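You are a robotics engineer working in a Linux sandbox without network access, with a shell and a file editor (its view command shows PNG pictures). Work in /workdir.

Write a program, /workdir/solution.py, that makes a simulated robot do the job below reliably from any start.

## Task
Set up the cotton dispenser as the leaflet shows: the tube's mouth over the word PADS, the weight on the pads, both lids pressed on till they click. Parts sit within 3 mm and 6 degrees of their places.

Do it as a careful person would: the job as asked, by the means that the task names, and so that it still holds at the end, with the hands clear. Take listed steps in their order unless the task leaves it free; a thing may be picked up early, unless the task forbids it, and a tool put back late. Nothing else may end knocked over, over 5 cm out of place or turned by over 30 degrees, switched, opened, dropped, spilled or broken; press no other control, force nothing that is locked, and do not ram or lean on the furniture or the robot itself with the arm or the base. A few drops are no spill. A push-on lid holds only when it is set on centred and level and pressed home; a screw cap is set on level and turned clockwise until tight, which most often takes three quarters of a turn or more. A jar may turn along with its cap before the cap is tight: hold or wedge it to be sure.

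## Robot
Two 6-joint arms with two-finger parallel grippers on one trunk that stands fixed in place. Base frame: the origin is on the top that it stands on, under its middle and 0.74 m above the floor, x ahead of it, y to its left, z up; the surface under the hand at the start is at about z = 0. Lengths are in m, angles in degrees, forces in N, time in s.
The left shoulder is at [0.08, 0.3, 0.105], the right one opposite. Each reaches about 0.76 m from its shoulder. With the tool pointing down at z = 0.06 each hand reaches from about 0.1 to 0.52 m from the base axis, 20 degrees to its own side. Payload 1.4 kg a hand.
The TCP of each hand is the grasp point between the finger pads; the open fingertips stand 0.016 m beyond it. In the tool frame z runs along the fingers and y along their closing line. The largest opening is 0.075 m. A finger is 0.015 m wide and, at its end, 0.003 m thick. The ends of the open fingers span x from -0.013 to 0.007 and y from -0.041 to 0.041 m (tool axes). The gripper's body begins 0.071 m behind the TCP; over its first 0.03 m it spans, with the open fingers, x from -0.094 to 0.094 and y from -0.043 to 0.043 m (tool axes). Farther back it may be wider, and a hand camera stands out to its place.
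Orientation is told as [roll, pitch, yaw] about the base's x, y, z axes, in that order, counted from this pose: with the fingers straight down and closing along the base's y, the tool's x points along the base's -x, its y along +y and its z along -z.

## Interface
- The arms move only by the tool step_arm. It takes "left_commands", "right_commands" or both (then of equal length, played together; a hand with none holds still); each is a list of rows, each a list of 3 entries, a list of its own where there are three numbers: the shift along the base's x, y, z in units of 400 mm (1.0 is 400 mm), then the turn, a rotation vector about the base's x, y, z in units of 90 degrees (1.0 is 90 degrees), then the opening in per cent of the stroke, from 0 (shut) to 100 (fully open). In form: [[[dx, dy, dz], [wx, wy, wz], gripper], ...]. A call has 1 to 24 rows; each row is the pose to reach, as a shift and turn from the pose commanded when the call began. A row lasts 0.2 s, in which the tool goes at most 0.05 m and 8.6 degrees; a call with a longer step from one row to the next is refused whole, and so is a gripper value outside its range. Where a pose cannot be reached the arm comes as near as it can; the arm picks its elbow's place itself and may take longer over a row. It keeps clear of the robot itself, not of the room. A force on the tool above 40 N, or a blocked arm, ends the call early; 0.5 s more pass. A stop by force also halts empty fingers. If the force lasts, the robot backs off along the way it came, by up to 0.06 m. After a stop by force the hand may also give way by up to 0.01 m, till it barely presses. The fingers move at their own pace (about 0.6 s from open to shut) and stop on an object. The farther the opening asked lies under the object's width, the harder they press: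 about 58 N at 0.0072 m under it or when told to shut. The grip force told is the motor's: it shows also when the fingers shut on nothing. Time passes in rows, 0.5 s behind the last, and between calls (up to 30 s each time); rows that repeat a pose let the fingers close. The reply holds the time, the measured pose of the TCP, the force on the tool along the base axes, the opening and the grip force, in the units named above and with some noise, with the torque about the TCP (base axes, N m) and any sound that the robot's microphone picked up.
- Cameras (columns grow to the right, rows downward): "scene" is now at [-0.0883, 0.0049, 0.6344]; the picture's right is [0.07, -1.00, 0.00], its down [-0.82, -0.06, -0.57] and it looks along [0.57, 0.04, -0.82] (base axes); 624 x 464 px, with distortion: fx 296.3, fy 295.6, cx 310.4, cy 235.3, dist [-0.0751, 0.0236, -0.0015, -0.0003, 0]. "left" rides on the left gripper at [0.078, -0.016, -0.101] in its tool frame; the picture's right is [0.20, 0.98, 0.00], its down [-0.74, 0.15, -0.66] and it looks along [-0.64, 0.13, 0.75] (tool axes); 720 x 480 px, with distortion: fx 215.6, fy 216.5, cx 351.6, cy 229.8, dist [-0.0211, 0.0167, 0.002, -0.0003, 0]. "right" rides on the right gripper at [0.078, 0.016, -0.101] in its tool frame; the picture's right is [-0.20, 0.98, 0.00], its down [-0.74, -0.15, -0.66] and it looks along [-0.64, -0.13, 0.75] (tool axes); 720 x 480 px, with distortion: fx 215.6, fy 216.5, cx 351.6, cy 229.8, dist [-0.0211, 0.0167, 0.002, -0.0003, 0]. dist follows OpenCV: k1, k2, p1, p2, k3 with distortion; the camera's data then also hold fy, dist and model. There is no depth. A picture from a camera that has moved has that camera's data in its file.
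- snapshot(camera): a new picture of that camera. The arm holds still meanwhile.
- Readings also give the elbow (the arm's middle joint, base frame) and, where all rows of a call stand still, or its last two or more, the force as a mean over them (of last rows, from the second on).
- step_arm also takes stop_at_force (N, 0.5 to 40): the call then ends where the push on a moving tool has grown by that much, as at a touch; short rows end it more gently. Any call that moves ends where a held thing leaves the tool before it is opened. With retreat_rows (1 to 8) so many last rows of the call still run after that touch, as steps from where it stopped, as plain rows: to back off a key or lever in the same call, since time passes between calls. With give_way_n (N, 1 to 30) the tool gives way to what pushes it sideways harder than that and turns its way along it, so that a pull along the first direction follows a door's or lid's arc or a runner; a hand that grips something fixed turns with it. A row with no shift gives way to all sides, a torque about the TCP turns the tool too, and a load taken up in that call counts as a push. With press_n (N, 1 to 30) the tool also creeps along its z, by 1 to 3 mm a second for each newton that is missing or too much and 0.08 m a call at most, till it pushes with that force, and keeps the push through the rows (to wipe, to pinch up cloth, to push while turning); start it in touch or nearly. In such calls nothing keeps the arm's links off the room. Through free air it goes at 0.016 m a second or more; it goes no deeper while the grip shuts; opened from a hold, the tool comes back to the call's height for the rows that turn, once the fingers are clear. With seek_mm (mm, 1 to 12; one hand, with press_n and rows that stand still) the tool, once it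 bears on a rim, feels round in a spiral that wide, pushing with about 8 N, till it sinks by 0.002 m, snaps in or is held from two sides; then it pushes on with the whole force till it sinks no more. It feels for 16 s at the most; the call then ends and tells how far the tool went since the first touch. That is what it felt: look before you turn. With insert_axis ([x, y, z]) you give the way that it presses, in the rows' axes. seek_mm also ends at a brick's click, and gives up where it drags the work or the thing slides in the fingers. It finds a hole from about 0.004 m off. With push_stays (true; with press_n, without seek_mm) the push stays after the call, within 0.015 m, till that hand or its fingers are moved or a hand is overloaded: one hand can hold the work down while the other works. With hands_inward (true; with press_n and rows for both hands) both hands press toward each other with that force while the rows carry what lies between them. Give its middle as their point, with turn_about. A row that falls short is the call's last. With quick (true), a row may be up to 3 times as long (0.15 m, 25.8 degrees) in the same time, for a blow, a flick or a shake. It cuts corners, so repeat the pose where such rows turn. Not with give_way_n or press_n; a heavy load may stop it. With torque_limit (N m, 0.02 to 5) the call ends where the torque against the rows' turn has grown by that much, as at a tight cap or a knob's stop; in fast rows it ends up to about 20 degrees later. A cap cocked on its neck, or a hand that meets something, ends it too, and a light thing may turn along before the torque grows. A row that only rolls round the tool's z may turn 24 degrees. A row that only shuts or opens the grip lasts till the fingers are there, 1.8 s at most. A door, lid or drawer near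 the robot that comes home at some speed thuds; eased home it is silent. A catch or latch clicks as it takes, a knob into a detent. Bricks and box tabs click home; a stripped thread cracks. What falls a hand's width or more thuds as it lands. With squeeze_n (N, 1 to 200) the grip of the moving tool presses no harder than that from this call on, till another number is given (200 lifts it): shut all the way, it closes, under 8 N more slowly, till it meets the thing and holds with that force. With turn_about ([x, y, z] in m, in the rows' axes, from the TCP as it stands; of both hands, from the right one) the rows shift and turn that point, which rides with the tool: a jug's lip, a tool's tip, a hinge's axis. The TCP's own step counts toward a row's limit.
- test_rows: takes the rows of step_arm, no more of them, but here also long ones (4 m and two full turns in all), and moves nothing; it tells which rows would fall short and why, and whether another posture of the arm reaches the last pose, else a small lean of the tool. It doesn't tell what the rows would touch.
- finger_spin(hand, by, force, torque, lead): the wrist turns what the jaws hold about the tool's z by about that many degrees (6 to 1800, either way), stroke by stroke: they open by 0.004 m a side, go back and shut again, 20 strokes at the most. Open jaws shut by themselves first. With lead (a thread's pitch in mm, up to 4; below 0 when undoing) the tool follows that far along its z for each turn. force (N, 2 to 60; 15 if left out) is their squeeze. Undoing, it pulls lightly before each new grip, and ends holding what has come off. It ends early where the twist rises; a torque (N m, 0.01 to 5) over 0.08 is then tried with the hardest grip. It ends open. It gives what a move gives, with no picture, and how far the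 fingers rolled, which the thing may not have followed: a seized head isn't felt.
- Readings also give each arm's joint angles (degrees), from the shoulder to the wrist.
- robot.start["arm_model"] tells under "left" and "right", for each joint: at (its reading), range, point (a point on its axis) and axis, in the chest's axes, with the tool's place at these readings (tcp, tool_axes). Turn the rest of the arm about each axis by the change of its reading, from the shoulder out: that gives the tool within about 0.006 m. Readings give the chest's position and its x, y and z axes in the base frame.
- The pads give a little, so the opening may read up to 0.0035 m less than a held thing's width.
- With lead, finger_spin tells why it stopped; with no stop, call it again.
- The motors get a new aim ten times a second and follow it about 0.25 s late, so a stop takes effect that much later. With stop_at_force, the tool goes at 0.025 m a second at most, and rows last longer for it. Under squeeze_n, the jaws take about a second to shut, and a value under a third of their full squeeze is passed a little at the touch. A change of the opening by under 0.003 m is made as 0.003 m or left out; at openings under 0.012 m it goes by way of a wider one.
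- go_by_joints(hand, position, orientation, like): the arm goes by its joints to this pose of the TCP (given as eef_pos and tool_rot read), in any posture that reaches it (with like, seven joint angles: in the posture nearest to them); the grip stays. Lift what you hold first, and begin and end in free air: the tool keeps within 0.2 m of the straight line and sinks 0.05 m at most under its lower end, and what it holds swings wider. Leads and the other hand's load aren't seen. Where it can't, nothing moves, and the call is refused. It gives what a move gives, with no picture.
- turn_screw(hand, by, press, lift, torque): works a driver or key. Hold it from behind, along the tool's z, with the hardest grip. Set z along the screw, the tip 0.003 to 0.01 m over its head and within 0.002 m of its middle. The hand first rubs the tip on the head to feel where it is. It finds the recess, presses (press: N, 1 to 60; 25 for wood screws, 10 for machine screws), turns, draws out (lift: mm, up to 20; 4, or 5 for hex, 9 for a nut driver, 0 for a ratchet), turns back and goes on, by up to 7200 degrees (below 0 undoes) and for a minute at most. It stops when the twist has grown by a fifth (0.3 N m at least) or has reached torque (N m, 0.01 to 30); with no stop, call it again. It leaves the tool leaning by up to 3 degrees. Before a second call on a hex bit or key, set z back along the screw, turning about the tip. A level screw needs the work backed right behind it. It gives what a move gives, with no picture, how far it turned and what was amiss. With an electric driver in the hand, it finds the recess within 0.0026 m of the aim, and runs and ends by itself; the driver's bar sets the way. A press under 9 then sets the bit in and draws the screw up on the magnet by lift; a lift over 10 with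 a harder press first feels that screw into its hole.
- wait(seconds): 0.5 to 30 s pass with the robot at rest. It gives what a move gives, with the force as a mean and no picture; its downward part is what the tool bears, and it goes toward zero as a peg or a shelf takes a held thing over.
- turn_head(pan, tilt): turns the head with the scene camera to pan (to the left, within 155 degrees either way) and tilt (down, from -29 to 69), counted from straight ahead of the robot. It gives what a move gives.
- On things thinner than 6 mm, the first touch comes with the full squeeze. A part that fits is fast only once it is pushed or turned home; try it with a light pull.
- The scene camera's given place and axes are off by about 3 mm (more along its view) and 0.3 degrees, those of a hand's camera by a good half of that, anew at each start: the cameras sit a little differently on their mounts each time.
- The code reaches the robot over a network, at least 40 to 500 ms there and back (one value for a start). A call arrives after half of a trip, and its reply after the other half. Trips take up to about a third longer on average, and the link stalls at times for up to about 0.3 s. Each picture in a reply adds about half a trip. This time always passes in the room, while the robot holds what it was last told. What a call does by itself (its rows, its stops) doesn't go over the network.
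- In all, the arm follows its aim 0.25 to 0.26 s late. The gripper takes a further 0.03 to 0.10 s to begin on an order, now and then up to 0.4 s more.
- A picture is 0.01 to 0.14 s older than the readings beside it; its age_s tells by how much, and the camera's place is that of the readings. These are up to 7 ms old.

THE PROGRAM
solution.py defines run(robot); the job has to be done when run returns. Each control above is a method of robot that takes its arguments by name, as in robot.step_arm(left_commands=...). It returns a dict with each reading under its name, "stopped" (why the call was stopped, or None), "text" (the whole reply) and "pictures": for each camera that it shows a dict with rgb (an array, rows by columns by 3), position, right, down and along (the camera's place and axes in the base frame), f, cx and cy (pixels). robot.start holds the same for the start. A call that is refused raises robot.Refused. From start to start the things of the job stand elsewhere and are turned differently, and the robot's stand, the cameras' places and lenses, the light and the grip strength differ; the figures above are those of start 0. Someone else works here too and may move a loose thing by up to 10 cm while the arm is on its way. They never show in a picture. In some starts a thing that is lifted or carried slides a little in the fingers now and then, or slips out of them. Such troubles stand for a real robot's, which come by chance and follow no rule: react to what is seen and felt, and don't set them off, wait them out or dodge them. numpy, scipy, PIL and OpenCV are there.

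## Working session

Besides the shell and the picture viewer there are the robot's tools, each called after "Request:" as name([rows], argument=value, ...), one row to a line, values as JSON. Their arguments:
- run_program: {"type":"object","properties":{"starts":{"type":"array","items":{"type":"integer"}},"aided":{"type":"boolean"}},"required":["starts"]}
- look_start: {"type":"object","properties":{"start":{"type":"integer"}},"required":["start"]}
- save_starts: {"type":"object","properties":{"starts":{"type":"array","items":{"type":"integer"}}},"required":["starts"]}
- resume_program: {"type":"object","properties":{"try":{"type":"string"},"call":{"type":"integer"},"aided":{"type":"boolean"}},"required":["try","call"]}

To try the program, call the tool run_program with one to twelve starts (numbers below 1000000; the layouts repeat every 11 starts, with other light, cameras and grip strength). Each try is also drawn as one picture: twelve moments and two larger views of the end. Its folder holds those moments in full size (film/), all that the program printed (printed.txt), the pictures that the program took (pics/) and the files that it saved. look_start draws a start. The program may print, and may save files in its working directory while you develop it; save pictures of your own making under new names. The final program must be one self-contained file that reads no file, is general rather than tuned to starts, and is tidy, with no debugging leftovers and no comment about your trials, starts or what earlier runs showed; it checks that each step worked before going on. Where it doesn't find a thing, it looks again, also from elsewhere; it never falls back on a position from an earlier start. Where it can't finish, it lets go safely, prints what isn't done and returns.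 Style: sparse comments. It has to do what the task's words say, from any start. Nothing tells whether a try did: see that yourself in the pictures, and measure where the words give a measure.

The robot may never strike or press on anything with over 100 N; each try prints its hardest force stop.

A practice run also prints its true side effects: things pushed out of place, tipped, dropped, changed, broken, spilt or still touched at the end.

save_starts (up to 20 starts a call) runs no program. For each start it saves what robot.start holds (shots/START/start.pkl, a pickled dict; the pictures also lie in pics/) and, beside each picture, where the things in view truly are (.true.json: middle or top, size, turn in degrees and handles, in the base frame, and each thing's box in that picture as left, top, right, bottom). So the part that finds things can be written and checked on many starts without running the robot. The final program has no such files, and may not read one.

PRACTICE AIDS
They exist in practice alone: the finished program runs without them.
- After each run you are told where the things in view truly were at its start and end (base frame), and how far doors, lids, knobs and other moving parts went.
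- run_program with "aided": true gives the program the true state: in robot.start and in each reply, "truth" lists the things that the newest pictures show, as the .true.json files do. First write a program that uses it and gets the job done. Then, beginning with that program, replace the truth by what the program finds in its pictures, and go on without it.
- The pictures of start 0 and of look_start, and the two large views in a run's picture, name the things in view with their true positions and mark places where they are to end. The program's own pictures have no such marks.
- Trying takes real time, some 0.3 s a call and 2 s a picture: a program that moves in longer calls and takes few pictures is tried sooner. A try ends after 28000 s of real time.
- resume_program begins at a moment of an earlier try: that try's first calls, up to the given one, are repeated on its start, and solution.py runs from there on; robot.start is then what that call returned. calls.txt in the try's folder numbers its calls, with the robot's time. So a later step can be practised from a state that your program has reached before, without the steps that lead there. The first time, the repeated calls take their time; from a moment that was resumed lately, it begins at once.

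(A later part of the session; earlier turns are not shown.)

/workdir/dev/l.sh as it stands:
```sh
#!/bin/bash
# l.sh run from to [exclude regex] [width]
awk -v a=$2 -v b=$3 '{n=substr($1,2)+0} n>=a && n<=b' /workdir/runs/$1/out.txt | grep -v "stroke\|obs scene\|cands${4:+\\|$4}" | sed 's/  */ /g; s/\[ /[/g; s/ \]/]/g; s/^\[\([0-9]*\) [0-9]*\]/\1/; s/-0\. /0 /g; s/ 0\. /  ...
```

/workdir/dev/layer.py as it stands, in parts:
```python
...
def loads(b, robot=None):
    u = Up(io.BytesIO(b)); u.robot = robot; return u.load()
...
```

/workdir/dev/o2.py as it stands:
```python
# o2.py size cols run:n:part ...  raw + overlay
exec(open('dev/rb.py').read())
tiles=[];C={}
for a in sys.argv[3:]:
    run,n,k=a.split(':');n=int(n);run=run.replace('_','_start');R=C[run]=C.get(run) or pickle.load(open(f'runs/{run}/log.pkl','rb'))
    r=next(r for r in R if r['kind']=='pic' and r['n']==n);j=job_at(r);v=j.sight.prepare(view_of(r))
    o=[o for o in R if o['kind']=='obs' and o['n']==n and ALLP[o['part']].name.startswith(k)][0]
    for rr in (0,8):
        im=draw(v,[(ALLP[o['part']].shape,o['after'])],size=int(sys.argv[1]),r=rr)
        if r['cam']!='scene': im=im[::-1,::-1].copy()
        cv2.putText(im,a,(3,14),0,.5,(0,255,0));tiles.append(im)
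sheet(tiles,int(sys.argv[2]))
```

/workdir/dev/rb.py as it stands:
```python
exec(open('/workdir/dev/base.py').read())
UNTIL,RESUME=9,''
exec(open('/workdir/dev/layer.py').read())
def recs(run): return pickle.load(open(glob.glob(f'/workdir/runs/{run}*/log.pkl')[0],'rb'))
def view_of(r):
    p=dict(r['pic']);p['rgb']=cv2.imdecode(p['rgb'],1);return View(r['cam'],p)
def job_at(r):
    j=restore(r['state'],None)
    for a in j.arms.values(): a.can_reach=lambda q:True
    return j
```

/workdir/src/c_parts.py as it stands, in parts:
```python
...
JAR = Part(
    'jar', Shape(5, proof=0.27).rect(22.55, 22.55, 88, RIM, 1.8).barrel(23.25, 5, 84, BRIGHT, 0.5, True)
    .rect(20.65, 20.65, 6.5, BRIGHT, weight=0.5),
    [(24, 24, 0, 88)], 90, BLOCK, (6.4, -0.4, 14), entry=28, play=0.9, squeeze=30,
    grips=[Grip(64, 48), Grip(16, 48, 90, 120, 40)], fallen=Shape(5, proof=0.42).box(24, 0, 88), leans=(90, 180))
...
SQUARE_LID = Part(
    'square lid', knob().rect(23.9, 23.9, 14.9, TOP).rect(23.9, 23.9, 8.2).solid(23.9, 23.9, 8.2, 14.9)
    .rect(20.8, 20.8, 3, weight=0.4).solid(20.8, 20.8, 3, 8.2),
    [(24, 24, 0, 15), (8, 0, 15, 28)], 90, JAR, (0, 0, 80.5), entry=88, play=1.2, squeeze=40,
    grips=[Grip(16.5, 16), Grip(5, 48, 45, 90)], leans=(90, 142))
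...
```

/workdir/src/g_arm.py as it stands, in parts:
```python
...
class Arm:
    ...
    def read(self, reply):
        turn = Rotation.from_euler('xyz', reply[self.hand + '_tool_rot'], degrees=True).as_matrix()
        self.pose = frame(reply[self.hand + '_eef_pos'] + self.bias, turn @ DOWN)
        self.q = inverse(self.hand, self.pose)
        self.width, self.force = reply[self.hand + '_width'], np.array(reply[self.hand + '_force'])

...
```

Request:
run_program(starts=[32,33,34,35,36,37,38,39], aided=true)

```text
start 32: the program ran to its end; ended at 833 s after 449 calls; force stops 0; side effects: none; picture: runs/027_start32/film.png
truly, at the start (base frame, m): dispenser block middle [0.282, 0.125, 0.014], turned -93.0 degrees; pad tube middle [0.407, 0.309, 0.059], turned -85.0 degrees; cotton pad stack middle [0.415, 0.411, 0.033], turned -81.0 degrees; steel weight middle [0.205, 0.303, 0.012], turned -117.0 degrees; square bud jar middle [0.344, -0.14, 0.044], turned -95.0 degrees; cotton bud sheaf middle [0.145, -0.234, 0.037], turned -104.0 degrees; toner bottle middle [0.359, -0.217, 0.053], turned -65.0 degrees; round bamboo lid middle [0.217, 0.417, 0.014], turned -52.0 degrees; square bamboo lid middle [0.199, -0.135, 0.014], turned -54.0 degrees; wipe drawer middle [0.395, -0.322, 0.015], turned -89.0 degrees; wipe drawer middle [0.24, -0.32, 0.015], turned -92.0 degrees; wipe drawer middle [0.235, -0.41, 0.015], turned -88.0 degrees; green unit frame middle [0.338, -0.505, 0.059], turned -90.0 degrees; dispenser leaflet middle [0.525, 0.03, 0.133], turned -97.0 degrees; drawer unit leaflet middle [0.549, -0.595, 0.133], turned -90.0 degrees
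truly, at the end (base frame, m): dispenser block middle [0.282, 0.125, 0.014], turned -93.0 degrees; pad tube middle [0.285, 0.187, 0.073], turned -94.0 degrees; cotton pad stack middle [0.285, 0.186, 0.065], turned -133.0 degrees; steel weight middle [0.286, 0.187, 0.109], turned 173.0 degrees; square bud jar middle [0.282, 0.119, 0.058], turned -2.0 degrees; cotton bud sheaf middle [0.281, 0.118, 0.056], turned -34.0 degrees; toner bottle middle [0.278, 0.059, 0.067], turned -94.0 degrees; round bamboo lid middle [0.285, 0.187, 0.139], turned -129.0 degrees; square bamboo lid middle [0.282, 0.119, 0.109], turned -2.0 degrees
Setback: the left arm was stopped (stopped in row 6 (left hand): the held thing left the tool; the commanded pose is now the measured one).
Setback: practice drop.
Setback: the right arm was stopped (stopped in row 7 (right hand): the held thing left the tool; the commanded pose is now the measured one).
Setback: practice drop.
Setback: practice drop.

start 33: the program ran to its end; ended at 792 s after 447 calls; force stops 0; side effects: none; picture: runs/027_start33/film.png
truly, at the start (base frame, m): dispenser block middle [0.355, 0.114, 0.014], turned -121.0 degrees; pad tube middle [0.324, 0.285, 0.059], turned -24.0 degrees; cotton pad stack middle [0.234, 0.347, 0.033], turned -112.0 degrees; steel weight middle [0.168, 0.183, 0.012], turned -74.0 degrees; square bud jar middle [0.499, -0.148, 0.044], turned -88.0 degrees; cotton bud sheaf middle [0.426, -0.297, 0.037], turned -82.0 degrees; toner bottle middle [0.511, -0.257, 0.053], turned -64.0 degrees; round bamboo lid middle [0.158, 0.347, 0.014], turned -84.0 degrees; square bamboo lid middle [0.207, -0.197, 0.014], turned -89.0 degrees; wipe drawer middle [0.445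, -0.372, 0.015], turned -89.0 degrees; wipe drawer middle [0.29, -0.37, 0.015], turned -92.0 degrees; wipe drawer middle [0.285, -0.46, 0.015], turned -88.0 degrees; dispenser leaflet middle [0.595, 0.116, 0.133], turned -93.0 degrees; green unit frame middle [0.388, -0.555, 0.059], turned -90.0 degrees; drawer unit leaflet middle [0.599, -0.645, 0.133], turned -90.0 degrees
truly, at the end (base frame, m): dispenser block middle [0.355, 0.114, 0.014], turned -121.0 degrees; pad tube middle [0.386, 0.167, 0.073], turned -121.0 degrees; cotton pad stack middle [0.387, 0.168, 0.065], turned -165.0 degrees; steel weight middle [0.385, 0.168, 0.109], turned -68.0 degrees; square bud jar middle [0.352, 0.108, 0.058], turned -30.0 degrees; cotton bud sheaf middle [0.35, 0.107, 0.056], turned -22.0 degrees; toner bottle middle [0.321, 0.057, 0.067], turned -121.0 degrees; round bamboo lid middle [0.386, 0.167, 0.139], turned 178.0 degrees; square bamboo lid middle [0.352, 0.108, 0.109], turned -30.0 degrees
Setback: the left arm was stopped (stopped in row 7 (left hand): the held thing left the tool; the commanded pose is now the measured one).
Setback: practice drop.
Setback: practice drop.

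start 34: the program ran to its end; ended at 729 s after 414 calls; force stops 0; side effects: none; picture: runs/027_start34/film.png
truly, at the start (base frame, m): dispenser block middle [0.371, 0.115, 0.014], turned -105.0 degrees; pad tube middle [0.374, 0.288, 0.059], turned -59.0 degrees; cotton pad stack middle [0.482, 0.385, 0.033], turned -92.0 degrees; steel weight middle [0.252, 0.285, 0.012], turned -95.0 degrees; square bud jar middle [0.465, -0.215, 0.044], turned -93.0 degrees; cotton bud sheaf middle [0.341, -0.254, 0.037], turned -84.0 degrees; toner bottle middle [0.519, -0.291, 0.053], turned -71.0 degrees; round bamboo lid middle [0.244, 0.366, 0.014], turned -123.0 degrees; square bamboo lid middle [0.211, -0.216, 0.014], turned -116.0 degrees; wipe drawer middle [0.445, -0.372, 0.015], turned -89.0 degrees; wipe drawer middle [0.29, -0.37, 0.015], turned -92.0 degrees; wipe drawer middle [0.285, -0.46, 0.015], turned -88.0 degrees; green unit frame middle [0.388, -0.555, 0.059], turned -90.0 degrees; dispenser leaflet middle [0.58, 0.046, 0.133], turned -93.0 degrees; drawer unit leaflet middle [0.599, -0.645, 0.133], turned -90.0 degrees
truly, at the end (base frame, m): dispenser block middle [0.371, 0.115, 0.014], turned -105.0 degrees; pad tube middle [0.386, 0.175, 0.073], turned -104.0 degrees; cotton pad stack middle [0.387, 0.175, 0.065], turned -121.0 degrees; steel weight middle [0.387, 0.176, 0.109], turned -124.0 degrees; square bud jar middle [0.37, 0.11, 0.058], turned -13.0 degrees; cotton bud sheaf middle [0.369, 0.109, 0.056], turned -48.0 degrees; toner bottle middle [0.354, 0.051, 0.067], turned -106.0 degrees; round bamboo lid middle [0.386, 0.175, 0.139], turned -175.0 degrees; square bamboo lid middle [0.37, 0.11, 0.109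], turned -13.0 degrees
Setback: practice drop.

start 35: the program ran to its end; ended at 217 s after 97 calls; force stops 0; side effects: none; picture: runs/027_start35/film.png
truly, at the start (base frame, m): dispenser block middle [0.321, 0.108, 0.014], turned -58.0 degrees; pad tube middle [0.284, 0.283, 0.059], turned -21.0 degrees; cotton pad stack middle [0.27, 0.399, 0.033], turned -83.0 degrees; steel weight middle [0.18, 0.232, 0.012], turned -78.0 degrees; square bud jar middle [0.403, -0.173, 0.044], turned -67.0 degrees; cotton bud sheaf middle [0.342, -0.294, 0.037], turned -120.0 degrees; toner bottle middle [0.454, -0.24, 0.053], turned -91.0 degrees; round bamboo lid middle [0.182, 0.365, 0.014], turned -102.0 degrees; square bamboo lid middle [0.172, -0.106, 0.014], turned -106.0 degrees; wipe drawer middle [0.445, -0.372, 0.015], turned -89.0 degrees; wipe drawer middle [0.29, -0.37, 0.015], turned -92.0 degrees; wipe drawer middle [0.285, -0.46, 0.015], turned -88.0 degrees; green unit frame middle [0.388, -0.555, 0.059], turned -90.0 degrees; dispenser leaflet middle [0.582, 0.02, 0.133], turned -90.0 degrees; drawer unit leaflet middle [0.599, -0.645, 0.133], turned -90.0 degrees
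truly, at the end (base frame, m): dispenser block middle [0.321, 0.108, 0.014], turned -58.0 degrees; pad tube middle [0.18, 0.317, 0.027], turned 94.0 degrees; cotton pad stack middle [0.27, 0.399, 0.033], turned -83.0 degrees; steel weight middle [0.18, 0.232, 0.012], turned -78.0 degrees; square bud jar middle [0.403, -0.173, 0.044], turned -67.0 degrees; cotton bud sheaf middle [0.342, -0.294, 0.037], turned -120.0 degrees; toner bottle middle [0.454, -0.24, 0.053], turned -91.0 degrees; round bamboo lid middle [0.182, 0.367, 0.014], turned -102.0 degrees; square bamboo lid middle [0.172, -0.106, 0.014], turned -106.0 degrees
Setback: practice drop.
Setback: no arm can bring the tube to its place.
Setback: no arm can bring the tube to its place.
Setback: no arm can bring the tube to its place.
Setback: no arm can bring the tube to its place.
Setback: no arm can bring the tube to its place.
Setback: no arm can bring the tube to its place.
Setback: no arm can bring the tube to its place.
Setback: no arm can bring the tube to its place.
Setback: no arm can bring the tube to its place.
Setback: no arm can bring the tube to its place.
Setback: no arm can bring the tube to its place.
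Not done: tube, pad stack, weight, round lid, jar, bud sheaf, square lid, toner.

start 36: the program ran to its end; ended at 189 s after 87 calls; force stops 0; side effects: none; picture: runs/027_start36/film.png
truly, at the start (base frame, m): dispenser block middle [0.342, 0.216, 0.014], turned -88.0 degrees; pad tube middle [0.39, 0.401, 0.059], turned -28.0 degrees; cotton pad stack middle [0.475, 0.393, 0.033], turned -104.0 degrees; steel weight middle [0.186, 0.322, 0.012], turned -54.0 degrees; square bud jar middle [0.358, -0.143, 0.044], turned -87.0 degrees; cotton bud sheaf middle [0.236, -0.147, 0.037], turned -112.0 degrees; toner bottle middle [0.483, -0.199, 0.053], turned -84.0 degrees; square bamboo lid middle [0.25, 0.011, 0.014], turned -84.0 degrees; wipe drawer middle [0.445, -0.272, 0.015], turned -89.0 degrees; wipe drawer middle [0.29, -0.27, 0.015], turned -92.0 degrees; wipe drawer middle [0.285, -0.36, 0.015], turned -88.0 degrees; green unit frame middle [0.388, -0.455, 0.059], turned -90.0 degrees; dispenser leaflet middle [0.548, 0.113, 0.133], turned -85.0 degrees; drawer unit leaflet middle [0.599, -0.545, 0.133], turned -90.0 degrees
truly, at the end (base frame, m): dispenser block middle [0.342, 0.216, 0.014], turned -88.0 degrees; pad tube middle [0.274, 0.402, 0.027], turned 105.0 degrees; cotton pad stack middle [0.475, 0.393, 0.033], turned -104.0 degrees; steel weight middle [0.186, 0.322, 0.012], turned -54.0 degrees; square bud jar middle [0.358, -0.143, 0.044], turned -87.0 degrees; cotton bud sheaf middle [0.236, -0.147, 0.037], turned -112.0 degrees; toner bottle middle [0.483, -0.199, 0.053], turned -84.0 degrees; round bamboo lid middle [0.196, 0.432, 0.014], turned -94.0 degrees; square bamboo lid middle [0.25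, 0.011, 0.014], turned -84.0 degrees
Setback: practice drop.
Setback: no arm can bring the tube to its place.
Setback: no arm can bring the tube to its place.
Setback: no arm can bring the tube to its place.
Setback: no arm can bring the tube to its place.
Setback: no arm can bring the tube to its place.
Setback: no arm can bring the tube to its place.
Setback: no arm can bring the tube to its place.
Setback: no arm can bring the tube to its place.
Setback: no arm can bring the tube to its place.
Setback: no arm can bring the tube to its place.
Setback: no arm can bring the tube to its place.
Not done: tube, pad stack, weight, round lid, jar, bud sheaf, square lid, toner.

start 37: the program ran to its end; ended at 4033 s after 1166 calls; force stops 0; side effects: none; picture: runs/027_start37/film.png
truly, at the start (base frame, m): dispenser block middle [0.376, 0.125, 0.014], turned -66.0 degrees; pad tube middle [0.397, 0.295, 0.059], turned -47.0 degrees; cotton pad stack middle [0.335, 0.408, 0.033], turned -104.0 degrees; steel weight middle [0.178, 0.172, 0.012], turned -69.0 degrees; square bud jar middle [0.392, -0.145, 0.044], turned -131.0 degrees; cotton bud sheaf middle [0.263, -0.163, 0.037], turned -111.0 degrees; toner bottle middle [0.442, -0.278, 0.053], turned -95.0 degrees; round bamboo lid middle [0.252, 0.294, 0.014], turned -105.0 degrees; square bamboo lid middle [0.161, -0.125, 0.014], turned -91.0 degrees; wipe drawer middle [0.445, -0.372, 0.015], turned -89.0 degrees; wipe drawer middle [0.29, -0.37, 0.015], turned -92.0 degrees; wipe drawer middle [0.285, -0.46, 0.015], turned -88.0 degrees; dispenser leaflet middle [0.587, 0.097, 0.133], turned -91.0 degrees; green unit frame middle [0.388, -0.555, 0.059], turned -90.0 degrees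; drawer unit leaflet middle [0.599, -0.645, 0.133], turned -90.0 degrees
truly, at the end (base frame, m): dispenser block middle [0.376, 0.125, 0.014], turned -66.0 degrees; toner bottle middle [0.442, -0.278, 0.053], turned -95.0 degrees; wipe drawer middle [0.29, -0.37, 0.015], turned -92.0 degrees; wipe drawer middle [0.285, -0.46, 0.015], turned -88.0 degrees; wipe drawer middle [0.445, -0.372, 0.015], turned -89.0 degrees; green unit frame middle [0.388, -0.555, 0.059], turned -90.0 degrees
Setback: practice drop.
Setback: practice drop.
Setback: practice drop.
Setback: practice drop.
Setback: the jar does not show in the fingers.
Setback: the jar does not show between the fingers.
Setback: the jar is not where it was.
Setback: the jar does not go into the block.
Setback: the jar does not show in the fingers.
Setback: practice drop.
Setback: the square lid is nowhere to be seen.
Setback: the square lid is nowhere to be seen.
Setback: the square lid is nowhere to be seen.
Setback: the square lid is nowhere to be seen.
Setback: the square lid is nowhere to be seen.

start 38: the program ran to its end; ended at 6102 s after 1189 calls; force stops 0; side effects: none; picture: runs/027_start38/film.png
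truly, at the start (base frame, m): dispenser block middle [0.335, 0.129, 0.014], turned -97.0 degrees; pad tube middle [0.359, 0.29, 0.059], turned -52.0 degrees; cotton pad stack middle [0.271, 0.336, 0.033], turned -90.0 degrees; steel weight middle [0.164, 0.279, 0.012], turned -51.0 degrees; square bud jar middle [0.344, -0.148, 0.044], turned -88.0 degrees; cotton bud sheaf middle [0.357, -0.246, 0.037], turned -96.0 degrees; toner bottle middle [0.441, -0.25, 0.053], turned -62.0 degrees; square bamboo lid middle [0.142, -0.063, 0.014], turned -90.0 degrees; wipe drawer middle [0.395, -0.372, 0.015], turned -89.0 degrees; wipe drawer middle [0.24, -0.37, 0.015], turned -92.0 degrees; wipe drawer middle [0.235, -0.46, 0.015], turned -88.0 degrees; green unit frame middle [0.338, -0.555, 0.059], turned -90.0 degrees; dispenser leaflet middle [0.529, 0.033, 0.133], turned -93.0 degrees; drawer unit leaflet middle [0.549, -0.645, 0.133], turned -90.0 degrees
truly, at the end (base frame, m): dispenser block middle [0.335, 0.129, 0.014], turned -97.0 degrees; pad tube middle [0.342, 0.19, 0.073], turned -97.0 degrees; cotton pad stack middle [0.342, 0.189, 0.065], turned -127.0 degrees; steel weight middle [0.343, 0.19, 0.109], turned -102.0 degrees; square bud jar middle [0.334, 0.123, 0.058], turned -6.0 degrees; cotton bud sheaf middle [0.334, 0.123, 0.056], turned -84.0 degrees; toner bottle middle [0.441, -0.25, 0.053], turned -62.0 degrees; round bamboo lid middle [0.342, 0.19, 0.139], turned -176.0 degrees; square bamboo lid middle [0.324, 0.131, 0.116], turned 7.0 degrees
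Setback: practice drop.
Setback: practice drop.
Setback: the square lid is nowhere to be seen.
Setback: the square lid is nowhere to be seen.
Setback: the square lid is nowhere to be seen.
Setback: the square lid is nowhere to be seen.
Setback: the square lid is nowhere to be seen.
Setback: the square lid is nowhere to be seen.
Setback: the square lid is nowhere to be seen.
Setback: the square lid is nowhere to be seen.
Setback: the square lid is nowhere to be seen.
Setback: the square lid is nowhere to be seen.
Setback: the square lid is nowhere to be seen.
Not done: square lid, toner.

start 39: the program ran to its end; ended at 1023 s after 527 calls; force stops 0; side effects: none; picture: runs/027_start39/film.png
truly, at the start (base frame, m): dispenser block middle [0.386, 0.102, 0.014], turned -98.0 degrees; pad tube middle [0.376, 0.277, 0.059], turned -47.0 degrees; cotton pad stack middle [0.339, 0.415, 0.033], turned -74.0 degrees; steel weight middle [0.177, 0.238, 0.012], turned -91.0 degrees; square bud jar middle [0.385, -0.144, 0.044], turned -80.0 degrees; cotton bud sheaf middle [0.416, -0.295, 0.037], turned -59.0 degrees; toner bottle middle [0.505, -0.193, 0.053], turned -54.0 degrees; round bamboo lid middle [0.232, 0.362, 0.014], turned -112.0 degrees; square bamboo lid middle [0.28, -0.154, 0.014], turned -54.0 degrees; wipe drawer middle [0.445, -0.372, 0.015], turned -89.0 degrees; wipe drawer middle [0.29, -0.37, 0.015], turned -92.0 degrees; wipe drawer middle [0.285, -0.46, 0.015], turned -88.0 degrees; green unit frame middle [0.388, -0.555, 0.059], turned -90.0 degrees; dispenser leaflet middle [0.581, 0.127, 0.133], turned -91.0 degrees; drawer unit leaflet middle [0.599, -0.645, 0.133], turned -90.0 degrees
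truly, at the end (base frame, m): dispenser block middle [0.386, 0.102, 0.014], turned -98.0 degrees; pad tube middle [0.395, 0.163, 0.073], turned -98.0 degrees; cotton pad stack middle [0.394, 0.162, 0.065], turned -67.0 degrees; steel weight middle [0.396, 0.162, 0.109], turned -122.0 degrees; square bud jar middle [0.385, 0.096, 0.058], turned -7.0 degrees; cotton bud sheaf middle [0.385, 0.095, 0.056], turned -140.0 degrees; toner bottle middle [0.377, 0.036, 0.067], turned -100.0 degrees; round bamboo lid middle [0.395, 0.163, 0.139], turned 179.0 degrees; square bamboo lid middle [0.385, 0.096, 0.109], turned -7.0 degrees
Setback: practice drop.
Setback: practice drop.
Setback: practice drop.
```

```bash
cd /workdir; for s in 32 33 34 37 38 39; do echo "--- $s"; grep "TROUBLE step\|!! DROP\|!! moved\|== set_down\|END" runs/027_start$s/out.txt | cut -c1-130 | grep -v "practice\|nowhere\|was stopped"; done
```

```text
--- 32
[151 297] !! DROPPED round lid from [296. 262. 200.]
[284 539] == set_down bud sheaf real 901s
[286 542] !! DROPPED bud sheaf from [ 238. -214.   54.]
[347 653] !! DROPPED square lid from [241.   4. 163.]
[449 833] END real 1267s
--- 33
[179 329] == set_down round lid real 573s
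[282 488] !! DROPPED bud sheaf from [ 422. -193.  205.]
[394 679] !! DROPPED toner from [ 371. -110.   86.]
[447 792] END real 1215s
--- 34
[233 398] !! DROPPED bud sheaf from [ 359. -221.  210.]
[257 456] == set_down bud sheaf real 757s
[279 514] == set_down bud sheaf real 841s
[414 729] END real 1099s
--- 37
[78 170] !! DROPPED pad stack from [343. 202. 199.]
[102 232] == set_down pad stack real 430s
[122 282] == set_down pad stack real 499s
[175 370] !! DROPPED weight from [279. 149. 200.]
[228 465] !! DROPPED round lid from [294. 301. 135.]
[304 610] !! DROPPED jar from [324.  51.  85.]
[328 697] == set_down jar real 1058s
[359 763] TROUBLE step the jar does not show in the fingers
[362 768] == set_down jar real 1165s
[380 814] TROUBLE step the jar does not show between the fingers
[447 978] TROUBLE step the jar is not where it was
[485 1095] == set_down jar real 1599s
[509 1161] == set_down jar real 1698s
[584 1307] TROUBLE step the jar does not go into the block
[587 1312] == set_down jar real 1939s
[632 1404] TROUBLE step the jar does not show in the fingers
[635 1409] == set_down jar real 2079s
[742 1608] !! DROPPED square lid from [385. 122. 203.]
[1166 4033] END real 6347s
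--- 38
[97 214] == set_down weight real 388s
[212 426] !! DROPPED bud sheaf from [314.  94. 133.]
[239 513] == set_down bud sheaf real 794s
[262 581] == set_down bud sheaf real 884s
[316 692] !! DROPPED square lid from [328. 116. 146.]
[1189 6102] END real 9551s
--- 39
[96 196] !! DROPPED pad stack from [363. 325. 195.]
[120 252] == set_down pad stack real 451s
[142 303] == set_down pad stack real 521s
[320 599] !! DROPPED bud sheaf from [ 416. -280.  206.]
[343 655] == set_down bud sheaf real 990s
[367 731] == set_down bud sheaf real 1098s
[433 851] !! DROPPED square lid from [383.  84. 121.]
[527 1023] END real 1468s
```

```bash
cd /workdir; dev/l.sh 027_start37 304 660 "None d \[\(-\)\?0\|block True\|follow\|bow\|lower\|toner\|lid\|bud\|grip (0.07" 140 | head -120
```

```text
304 !! width 0.0476 0.0564 0.0
304 !! DROPPED jar from [324. 51. 85.]
305 !! width 0.0564 0.0 0.1
306 TROUBLE insert practice drop
306 TROUBLE step practice drop
306 == recover None real 957s
313 == step jar real 966s
315 flip 0.2 4.3
315 search scene jar True 20.2s err [0.7 7.6 -0.7] -12.5
318 obs right jar True q0.61 s16 n87 q0.62 s9 n87 d [2.9 1.7 -1.2 0.4 -1.9 0.2] err [3.6 9.1 -2.2] -13.9
318 flip 17.3 16.8
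318 == pick jar real 1034s
322 obs right jar True q0.53 s17 n52 q0.64 s5 n52 d [-3.7 -1.8 2.6 -0.2 0 -0.6] err [0.8 8.4 -1.5] -14.5
324 obs right jar True q0.61 s3 n52 q0.60 s3 n52 d [-0.1 0 0.8 0.1 0.2 -0.] err [1.1 8.6 -1.1] -14.5
324 trim [-1.38 0.44 -6.65 0.86 0 0.02] -> [-1.38 0.44 -6.65 0.86 0 0.02]
327 grip (0, 30) width 47.6 28.8
328 == set_down jar real 1058s
332 obs right jar True q0.17 s1 n83 q0.29 s6 n82 d [-2.8 -3.5 -7.8 -0.8 1.6 -0.] err [1.1 8. -6.4] 0.1
337 == pick jar real 1101s
341 obs right jar True q0.27 s5 n81 q0.26 s3 n85 d [-2.7 1.3 0.5 -0.2 0 2.4] err [0.1 8.1 0.1] 2.4
343 obs right jar None q0.19 s5 n89 q0.19 s4 n89 d [0. 0 0. 0 0. 0.] err [0.1 8.1 0.1] 2.4
344 trim [-1.7 -1.59 -10.58 0.95 -0.21 -0.03] -> [-0.18 -0.09 -8.65 1.09 -0.58 -0.04]
347 grip (0, 30) width 47.6 27.7
348 == insert jar real 1128s
352 obs right jar None q0.22 s6 n77 q0.23 s3 n77 d [0. 0 0. 0 0. 0.] err [-0.1 8.5 -0.8] 1.7
358 trim [-8.5 -1.96 -7.3 1.08 0.8 0.67] -> [-0.01 -0.34 2.34 -0.2 -1.29 0.31]
359 obs right jar False q0.18 s3 n77 q0.19 s2 n77 d [0. 0 0. 0 0. 0.] err [0.1 9.4 -1.7] 2.0
359 TROUBLE insert the jar does not show in the fingers
359 TROUBLE step the jar does not show in the fingers
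359 == recover None real 1159s
362 == set_down jar real 1165s
366 obs right jar None q0.21 s1 n75 q0.24 s2 n74 d [0. 0 0. 0 0. 0.] err [-0.2 6.7 -0.8] 1.6
373 == step jar real 1190s
374 == pick jar real 1207s
378 obs right jar None q0.21 s0 n78 q0.21 s0 n78 d [0. 0 0. 0 0. 0.] err [0 6.8 0.] 1.6
380 obs right jar None q0.19 s2 n91 q0.19 s1 n91 d [0. 0 0. 0 0. 0.] err [-0.1 6.8 0.] 1.5
380 TROUBLE pick the jar does not show between the fingers
380 TROUBLE step the jar does not show between the fingers
380 == recover None real 1226s
385 == step jar real 1234s
390 obs right jar False q0.15 s1 n100 q0.15 s0 n100 d [0. 0 0. 0 0. 0.] err [-0.1 6.8 0.] 1.5
390 search right jar False 1.1s err [-0.1 6.8 0.] 1.5
397 obs left jar False q0.16 s2 n100 q0.20 s5 n100 d [0. 0 0. 0 0. 0.] err [-0.1 6.8 0.] 1.5
397 search left jar False 1.0s err [-0.1 6.8 0.] 1.5
400 search scene jar False 2.9s 
403 search left jar False 3.3s 
406 obs left block None d [0. 0 0. 0 0. 0.] err [0.3 9.1 -0.1] 0.3
406 search left jar False 2.7s 
409 obs left block None d [0. 0 0. 0 0. 0.] err [0.2 9.1 -0.1] 0.3
409 search left jar False 3.9s 
412 search left jar False 3.6s 
415 obs left jar True q0.41 s5 n74 d [0 -0.4 -0.1 0 0. 27.5] err [153.7 -407.6 -0.] 17.7
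415 search left jar True 3.8s err [153.7 -407.6 -0.] 17.7
421 obs right block None d [0. 0 0. 0 0. 0.] err [0.2 9.2 -0.1] 0.3
421 obs right jar False q0.07 s3 n100 q0.21 s7 n100 d [0. 0 0. 0 0. 0.] err [153.7 -407.6 -0.] 17.7
421 search right jar False 0.9s err [153.7 -407.6 -0.] 17.7
424 obs right jar False q0.18 s11 n100 q0.20 s14 n100 d [0. 0 0. 0 0. 0.] err [153.7 -407.6 -0.] 17.7
424 search right jar False 0.8s err [153.7 -407.6 -0.] 17.7
430 search left jar False 5.7s 
434 obs left block None d [0. 0 0. 0 0. 0.] err [0.3 9.2 -0.1] 0.3
434 search left jar False 2.2s 
438 search scene jar True 3.3s err [86.8 -476.3 0.] 22.5
442 obs right block None d [0. 0 0. 0 0. 0.] err [0.3 9.2 -0.1] 0.3
442 obs right jar True q0.32 s6 n68 q0.32 s1 n68 d [-2.3 2.3 0 -0.1 0 0.1] err [85. -474.2 0.1] 22.6
442 == pick jar real 1418s
447 obs right block None d [0. 0 0. 0 0. 0.] err [0.9 9.3 -0.1] 0.3
447 obs right jar False q0.11 s11 n85 q0.11 s3 n89 d [0. 0 0. 0 0. 0.] err [85. -474.2 0.1] 22.6
447 obs right jar True q0.47 s1 n97 d [2.8 -1.5 2. 2.3 -0.1 0.3] err [199.7 -371.8 -3.2] 24.3
447 flip -1.2 -0.9
447 search right jar True 3.7s err [199.7 -371.8 -3.2] 24.3
447 TROUBLE pick the jar is not where it was
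447 TROUBLE step the jar is not where it was
447 == recover None real 1439s
452 == step jar real 1449s
457 obs left block None d [0. 0 0. 0 0. 0.] err [-0.4 8.8 -0.1] 0.5
457 obs left jar False q0.24 s10 n75 q0.29 s13 n79 d [0. 0 0. 0 0. 0.] err [199.9 -372. -3.1] 24.5
457 obs left jar True q0.66 s2 n99 d [-4.2 -2.3 -0.3 5.3 5.8 7.2] err [150.6 -396.5 -4.7] 12.2
457 flip -3.3 -11.5
457 search left jar True 10.1s err [150.6 -396.5 -4.7] 12.2
464 obs right block None d [0. 0 0. 0 0. 0.] err [-0.4 8.9 -0.1] 0.5
464 obs right jar False q0.11 s3 n103 q0.15 s2 n103 d [0. 0 0. 0 0. 0.] err [150.4 -396.7 -4.7] 12.2
464 obs right jar None q0.41 s14 n87 d [0. 0 0. 0 0. 0.] err [60.3 -447.4 -20.] 30.0
464 obs right jar True q0.52 s15 n87 d [2.2 -36.4 2.5 0.9 -0.2 4.7] err [60.5 -482.6 -18.6] 23.7
464 flip -0.9 -0.2
464 search right jar True 5.0s err [60.5 -482.6 -18.6] 23.7
467 flip 0.1 -1.9
467 search scene jar True 21.8s err [90.4 90.3 -19.9] -36.2
470 obs right jar False q0.12 s3 n59 q0.28 s6 n63 d [0. 0 0. 0 0. 0.] err [90.4 90.3 -19.9] -36.2
470 obs right jar True q0.79 s2 n51 d [-2. 0.2 -1.6 0 0.2 6.2] err [-0.4 8. -1.1] -30.6
470 flip 15.0 6.8
470 search right jar True 7.7s err [-0.4 8. -1.1] -30.6
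475 obs left jar True q0.65 s16 n80 q0.73 s7 n80 d [1.3 -2.7 -1.5 0.5 -0.7 0.1] err [1.3 5.7 -2.2] -21.5
475 flip 21.5 -5.5
475 == pick jar real 1575s
479 obs left jar True q0.49 s8 n69 q0.48 s7 n70 d [-0.2 0 1.9 -0.4 0.2 0.1] err [1.1 5.8 -1.4] 34.3
481 obs left jar True q0.57 s4 n58 q0.57 s4 n58 d [-0.4 -0.1 1. -0.1 0.1 0.1] err [1. 5.8 -1.1] 29.9
481 trim [-0.5 0.82 -8.52 -1.02 -0.81 0.26] -> [-0.5 0.82 -8.52 -1.02 -0.81 0.26]
484 grip (0, 30) width 47.6 28.1
485 == set_down jar real 1599s
488 obs left jar True q0.54 s6 n43 q0.71 s9 n62 d [-2.2 -1.4 0 -0.6 3.9 -0.4] err [-4.7 6.3 0.1] 4.6
495 == pick jar real 1650s
497 short: left hand would fall short: row 7, 8 (row 7: joint 4 at its end (1 is at the shoulder); short by 0.034 m and 319.0 degrees; anoth
498 short: left hand would fall short: row 7, 8 (row 7: joint 4 at its end (1 is at the shoulder); short by 0.025 m and 297.0 degrees; anoth
499 short: left hand would fall short: row 7, 8 (row 7: joint 4 at its end (1 is at the shoulder); short by 0.056 m and 329.0 degrees; anoth
503 obs left jar True q0.62 s11 n52 q0.61 s11 n52 d [-0.9 1.4 -9.8 -0.3 0.6 1.1] err [-6. 9. -6.4] 3.0
505 obs left jar True q0.55 s10 n52 q0.51 s8 n52 d [0. 0.6 1.7 1.6 -0.8 -0.1] err [-5.9 9.7 -4.] 2.0
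506 trim [3.33 2.87 -2.33 2.72 -2.07 0.06] -> [0.3 0.25 -0.7 1. -0.89 -0.09]
508 grip (0, 30) width 47.6 26.6
509 == set_down jar real 1698s
513 obs left block None d [0. 0 0. 0 0. 0.] err [-0.9 8.7 -0.1] 0.6
513 obs left jar True q0.09 s3 n79 q0.28 s2 n80 d [-4.4 3.4 -4.3 2.2 3. -1.4] err [6.7 3.9 -0.9] 0.8
518 == pick jar real 1742s
524 obs right jar True q0.39 s11 n83 q0.40 s3 n83 d [-1.6 6.7 -0.3 0 -0.1 -0.5] err [7.4 9.6 0.] 1.0
526 obs right jar None q0.25 s9 n89 q0.26 s1 n88 d [0. 0 0. 0 0. 0.] err [7.3 9.6 0.] 1.0
526 trim [0.51 -0.09 -6.47 0.56 -0.87 0.04] -> [0.51 -0.09 -6.47 0.56 -0.87 0.04]
529 grip (0, 30) width 47.6 28.4
530 == insert jar real 1778s
533 obs right jar None q0.20 s3 n77 q0.24 s0 n77 d [0. 0 0. 0 0. 0.] err [-2.3 14.1 -2.3] 0.2
535 trim [0.25 2.37 -6.85 1.81 -0.53 0.53] -> [-0.01 0.14 -7.51 1.11 -0.13 -0.56]
536 obs right jar None q0.22 s3 n77 q0.26 s2 n78 d [0. 0 0. 0 0. 0.] err [-3.2 15. -1.6] 0.2
```

```bash
cd /workdir; python - <<'E'
exec(open('dev/rb.py').read())
R=recs('027_start37')
for r in R:
    if r['kind']=='pic' and r['n'] in (318,322,341,352,378,470,475,524,533,580,630,660,700,740,752,760):
        t=loads(r['truth']);print(r['n'],t[JAR]['centre'],t[JAR].get('tilt'),t[SQUARE_LID]['centre'],t[SQUARE_LID].get('tilt'))
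t=loads([r for r in R if r['kind']=='pic'][-1]['truth']);print(t[SQUARE_LID])
E
python dev/o2.py 230 3 027_37:318:jar 027_37:322:jar 027_37:341:jar 027_37:352:jar 027_37:390:jar 027_37:475:jar 027_37:524:jar 027_37:533:jar 027_37:457:jar
```

```text
318 [0.349, -0.062, 0.024] 90 [0.161, -0.125, 0.014] 0
322 [0.349, -0.062, 0.024] 90 [0.161, -0.125, 0.014] 0
341 [0.277, 0.024, 0.044] 180 [0.161, -0.125, 0.014] 0
352 [0.387, 0.123, 0.08] 178 [0.161, -0.125, 0.014] 0
378 [0.239, 0.105, 0.044] 180 [0.161, -0.125, 0.014] 0
470 [0.239, 0.105, 0.044] 180 [0.161, -0.125, 0.014] 0
475 [0.239, 0.105, 0.044] 180 [0.161, -0.125, 0.014] 0
524 [0.349, -0.17, 0.044] 0 [0.161, -0.125, 0.014] 0
533 [0.38, 0.113, 0.081] 2 [0.161, -0.125, 0.014] 0
752 [0.378, 0.12, 0.058] 0 [0.381, 0.105, 0.116] 0
{'name': 'square bamboo lid', 'centre': [0.381, 0.105, 0.116], 'size': [0.048, 0.048, 0.028], 'yaw': 16.0, 'tilt': 0, 'foot_top_z': [0.102, 0.13], 'n': 1166}
```

View /workdir/v/a.png

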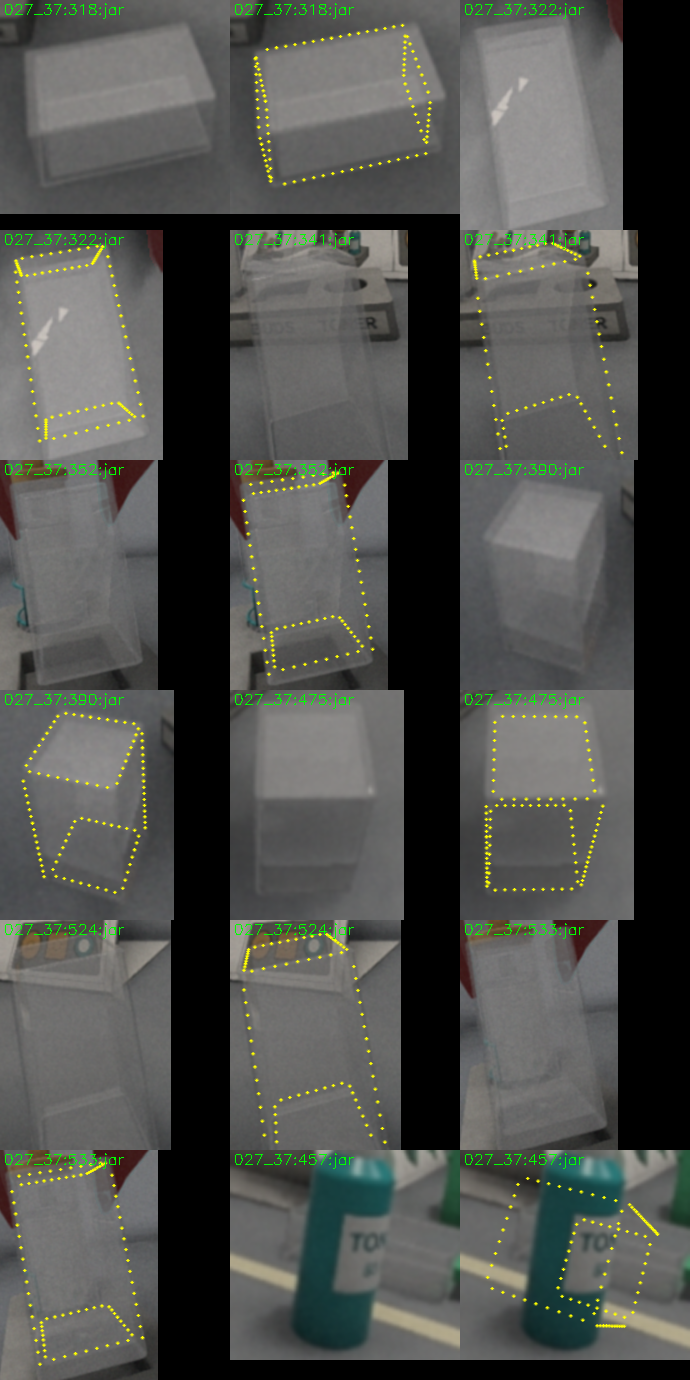

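```bash
cd /workdir; dev/l.sh 027_start37 530 700 "None d \[\(-\)\?0\|follow\|bow\|toner\|lid\|bud\|grip (0.07" 130 | head -60
```

```text
530 == insert jar real 1778s
533 obs right block True q0.63 s3 n59 d [-0.1 -0.3 1.6 0.3 0.1 0.1] err [-1.1 8.7 -0.1] 0.7
533 obs right jar None q0.20 s3 n77 q0.24 s0 n77 d [0. 0 0. 0 0. 0.] err [-2.3 14.1 -2.3] 0.2
535 trim [0.25 2.37 -6.85 1.81 -0.53 0.53] -> [-0.01 0.14 -7.51 1.11 -0.13 -0.56]
536 obs right block True q0.61 s1 n61 d [-0.3 0.3 -0.1 0.1 0.1 0.] err [-1.1 8.7 -0.1] 0.7
536 obs right jar None q0.22 s3 n77 q0.26 s2 n78 d [0. 0 0. 0 0. 0.] err [-3.2 15. -1.6] 0.2
536 trim [-0.42 0.05 -7.49 1.24 0.21 -0.47] -> [-0.42 0.05 -7.49 1.24 0.21 -0.47]
539 lower rest [-0.51 1.96 2.33 -1.22 0.57 0.69]
543 lower rest [-1.14 5.72 11.84 1.13 0.54 -0.22]
547 obs right block True q0.66 s4 n57 d [-2.1 1.3 0.5 0.1 0.1 0.2] err [-1.1 8.7 -0.1] 0.7
547 obs right jar None q0.21 s1 n77 q0.25 s2 n79 d [0. 0 0. 0 0. 0.] err [-3.4 15.5 -1.7] 0.4
548 trim [-0.16 -0.09 -6.78 0.23 -0.51 -0.18] -> [-0.16 -0.09 -6.78 0.23 -0.51 -0.18]
549 obs right block True q0.62 s2 n64 d [-0.5 0.1 0.9 0.1 0 0.1] err [-1.1 8.7 -0.1] 0.7
549 obs right jar None q0.24 s5 n77 q0.25 s1 n77 d [0. 0 0. 0 0. 0.] err [-3.6 15.6 -2.4] 0.6
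550 trim [-0.75 -0.3 -5.69 0.26 -0.19 0.06] -> [0.19 -0.03 -5.85 0.34 -0.75 0.21]
551 obs right block True q0.66 s1 n62 d [-0.1 0 0.2 0 0. 0.] err [-1.1 8.7 -0.1] 0.7
551 obs right jar None q0.26 s5 n77 q0.27 s1 n77 d [0. 0 0. 0 0. 0.] err [-3.1 15.4 -2.2] 0.4
551 trim [-0.09 0.01 -5.87 0.38 -0.47 0.31] -> [-0.09 0.01 -5.87 0.38 -0.47 0.31]
554 lower rest [-0.43 -0.17 2.12 -0.49 0.92 -0.21]
558 lower rest [-0.64 2.14 11.58 0.55 0.27 -0.25]
562 obs right block True q0.67 s1 n60 d [-0.4 0.2 0.4 0 0. 0.1] err [-1.1 8.7 -0.1] 0.7
562 obs right jar None q0.21 s5 n77 q0.22 s0 n77 d [0. 0 0. 0 0. 0.] err [-3.8 15.5 -2.3] 0.4
571 trim [1.27 1.25 -1.13 0.6 -0.66 -0.07] -> [1.69 1.66 -0.92 0.61 -0.76 -0.05]
572 obs right block True q0.64 s0 n64 d [0.1 -0.3 0 0. 0 0.] err [-1.1 8.7 -0.1] 0.7
572 obs right jar None q0.22 s5 n77 q0.23 s0 n77 d [0. 0 0. 0 0. 0.] err [-3.9 16.3 -2.3] 0.7
576 trim [3.27 1.39 -5.53 0.65 -0.86 -0.08] -> [0.33 -0.34 -5.93 0.27 -0.17 -0.36]
577 obs right block True q0.65 s0 n61 d [-0.1 0.2 0.1 0 0. 0.] err [-1.1 8.7 -0.1] 0.7
577 obs right jar None q0.20 s5 n77 q0.22 s0 n77 d [0. 0 0. 0 0. 0.] err [-3.5 16.4 -2.3] -0.0
577 trim [-0.11 -0.03 -5.82 0.34 0.1 -0.29] -> [-0.11 -0.03 -5.82 0.34 0.1 -0.29]
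579 lower rest [-0.78 0.36 1.98 -0.46 0.35 0.47]
583 lower rest [-0.31 4.07 11.22 0.88 0.1 -0.22]
584 TROUBLE insert the jar does not go into the block
584 TROUBLE step the jar does not go into the block
584 == recover None real 1932s
587 == set_down jar real 1939s
591 obs right block True q0.69 s1 n170 d [0.6 0.3 0.7 0.1 0 -0.] err [-1.1 8.7 -0.1] 0.7
591 obs right jar True q0.27 s6 n77 q0.29 s1 n77 d [-1.3 -2.4 -1. -0.9 0.1 0.5] err [0.6 10. -2.1] 1.3
593 lower rest [-3.34 -2.87 0.58 -0.79 0.47 0.47]
597 == step jar real 1965s
598 == pick jar real 1983s
602 obs right block True q0.76 s2 n177 d [0.9 0.5 0.4 0.1 0.1 -0.] err [-1.2 8.6 -0.1] 0.7
602 obs right jar True q0.41 s1 n81 q0.41 s1 n81 d [0 0.4 0.2 -0.1 0 0.7] err [-0.3 6.2 0.] 1.4
604 obs right block True q0.70 s1 n174 d [0.3 -0.3 0.2 0 0 -0.1] err [-1.2 8.6 -0.1] 0.7
604 obs right jar None q0.26 s1 n90 q0.27 s1 n90 d [0. 0 0. 0 0. 0.] err [-0.3 6.2 0.] 1.5
604 trim [-0.46 -1.12 -8.99 0.87 -0.31 0.34] -> [-0.46 -1.12 -8.99 0.87 -0.31 0.34]
606 lower rest [0.7 0.96 -2.01 -0.98 0.61 -0.33]
608 grip (0, 30) width 47.6 28.6
609 == insert jar real 2017s
613 obs right block True q0.63 s2 n64 d [0.2 -0.6 1.3 0.1 0.1 0.1] err [-1.2 8.6 -0.1] 0.7
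613 obs right jar None q0.20 s2 n77 q0.23 s3 n77 d [0. 0 0. 0 0. 0.] err [-1.5 9.7 -0.7] 1.3
617 trim [-1.83 0.7 -4.54 0.77 -0.05 0.19] -> [0.04 -0.42 -5.5 0.6 -0.61 0.2]
618 obs right block True q0.62 s1 n60 d [0.1 -0.1 -0.2 0.1 0 -0.] err [-1.2 8.6 -0.1] 0.7
618 obs right jar None q0.23 s2 n76 q0.25 s4 n78 d [0. 0 0. 0 0. 0.] err [-1.3 9.3 -0.7] 1.5
620 trim [0.03 -0.64 -5.39 0.76 -0.41 0.26] -> [-0.27 0.35 0.65 0.53 -0.01 -0.14]
621 obs right block True q0.61 s2 n63 d [0 -0.3 -0.1 0.1 0 0.] err [-1.2 8.6 -0.1] 0.7
621 obs right jar None q0.20 s2 n77 q0.21 s2 n78 d [0. 0 0. 0 0. 0.] err [-1.7 9.4 -0.6] 0.7
627 trim [0.01 2.61 -4.26 0.56 -0.72 0.18] -> [-0.21 0.36 -5.87 -0.05 -0.64 -0.29]
628 obs right block True q0.69 s5 n65 d [-1.3 0.8 0.2 0 0.1 0.2] err [-1.2 8.6 -0.1] 0.7
628 obs right jar None q0.23 s1 n76 q0.24 s4 n78 d [0. 0 0. 0 0. 0.] err [-2.3 10. -0.7] 1.8
631 trim [-2.08 0.98 -5.38 -0.08 -0.27 -0.07] -> [0.31 -0.02 -6.12 -0.3 -1.02 -0.25]
```

```bash
cd /workdir; for r in runs/02[07]_start*; do echo -n "$r "; awk '/== insert (jar|tube)/{f=$5; printf " | %s", f} /== true|TROUBLE/{f=""} f && $3=="obs" && $5==f {printf " %s", substr($7,3)}' $r/out.txt; echo; done
```

```text
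runs/020_start20  | tube .57 .49 .59 .57 .59 .53 .58
runs/020_start21  | tube .57 .61 .61 .62 | jar .17 .49 .47 .46 .64
runs/020_start22  | tube .61 .63 .63 .59 .58 | jar .57 .58 .60 .55 .58
runs/027_start32  | tube .64 .63 .65 .64 .62 .65 | jar .28 .69 .66 .68 .74 .71
runs/027_start33  | tube .64 .65 .65 .66 .64 .59 | jar .64 .56 .64 .63 .63 .70
runs/027_start34  | tube .61 .58 .57 .64 | jar .45 .54 .53 .52 .48 .61
runs/027_start35  | tube
runs/027_start36  | tube
runs/027_start37  | tube .55 .57 .57 .62 .58 | jar | jar .22 .18 | jar .20 .22 .21 .24 .26 .21 .22 .20 | jar .20 .23 .20 .23 .19 | jar .22 .22 .23 .23 .15 .30
runs/027_start38  | tube .55 .57 .58 .55 .58 | jar .44 .49 .43 .62
runs/027_start39  | tube .62 .59 .59 .61 .57 .58 | jar .56 .56 .56 .53 .61 .53 .69
```

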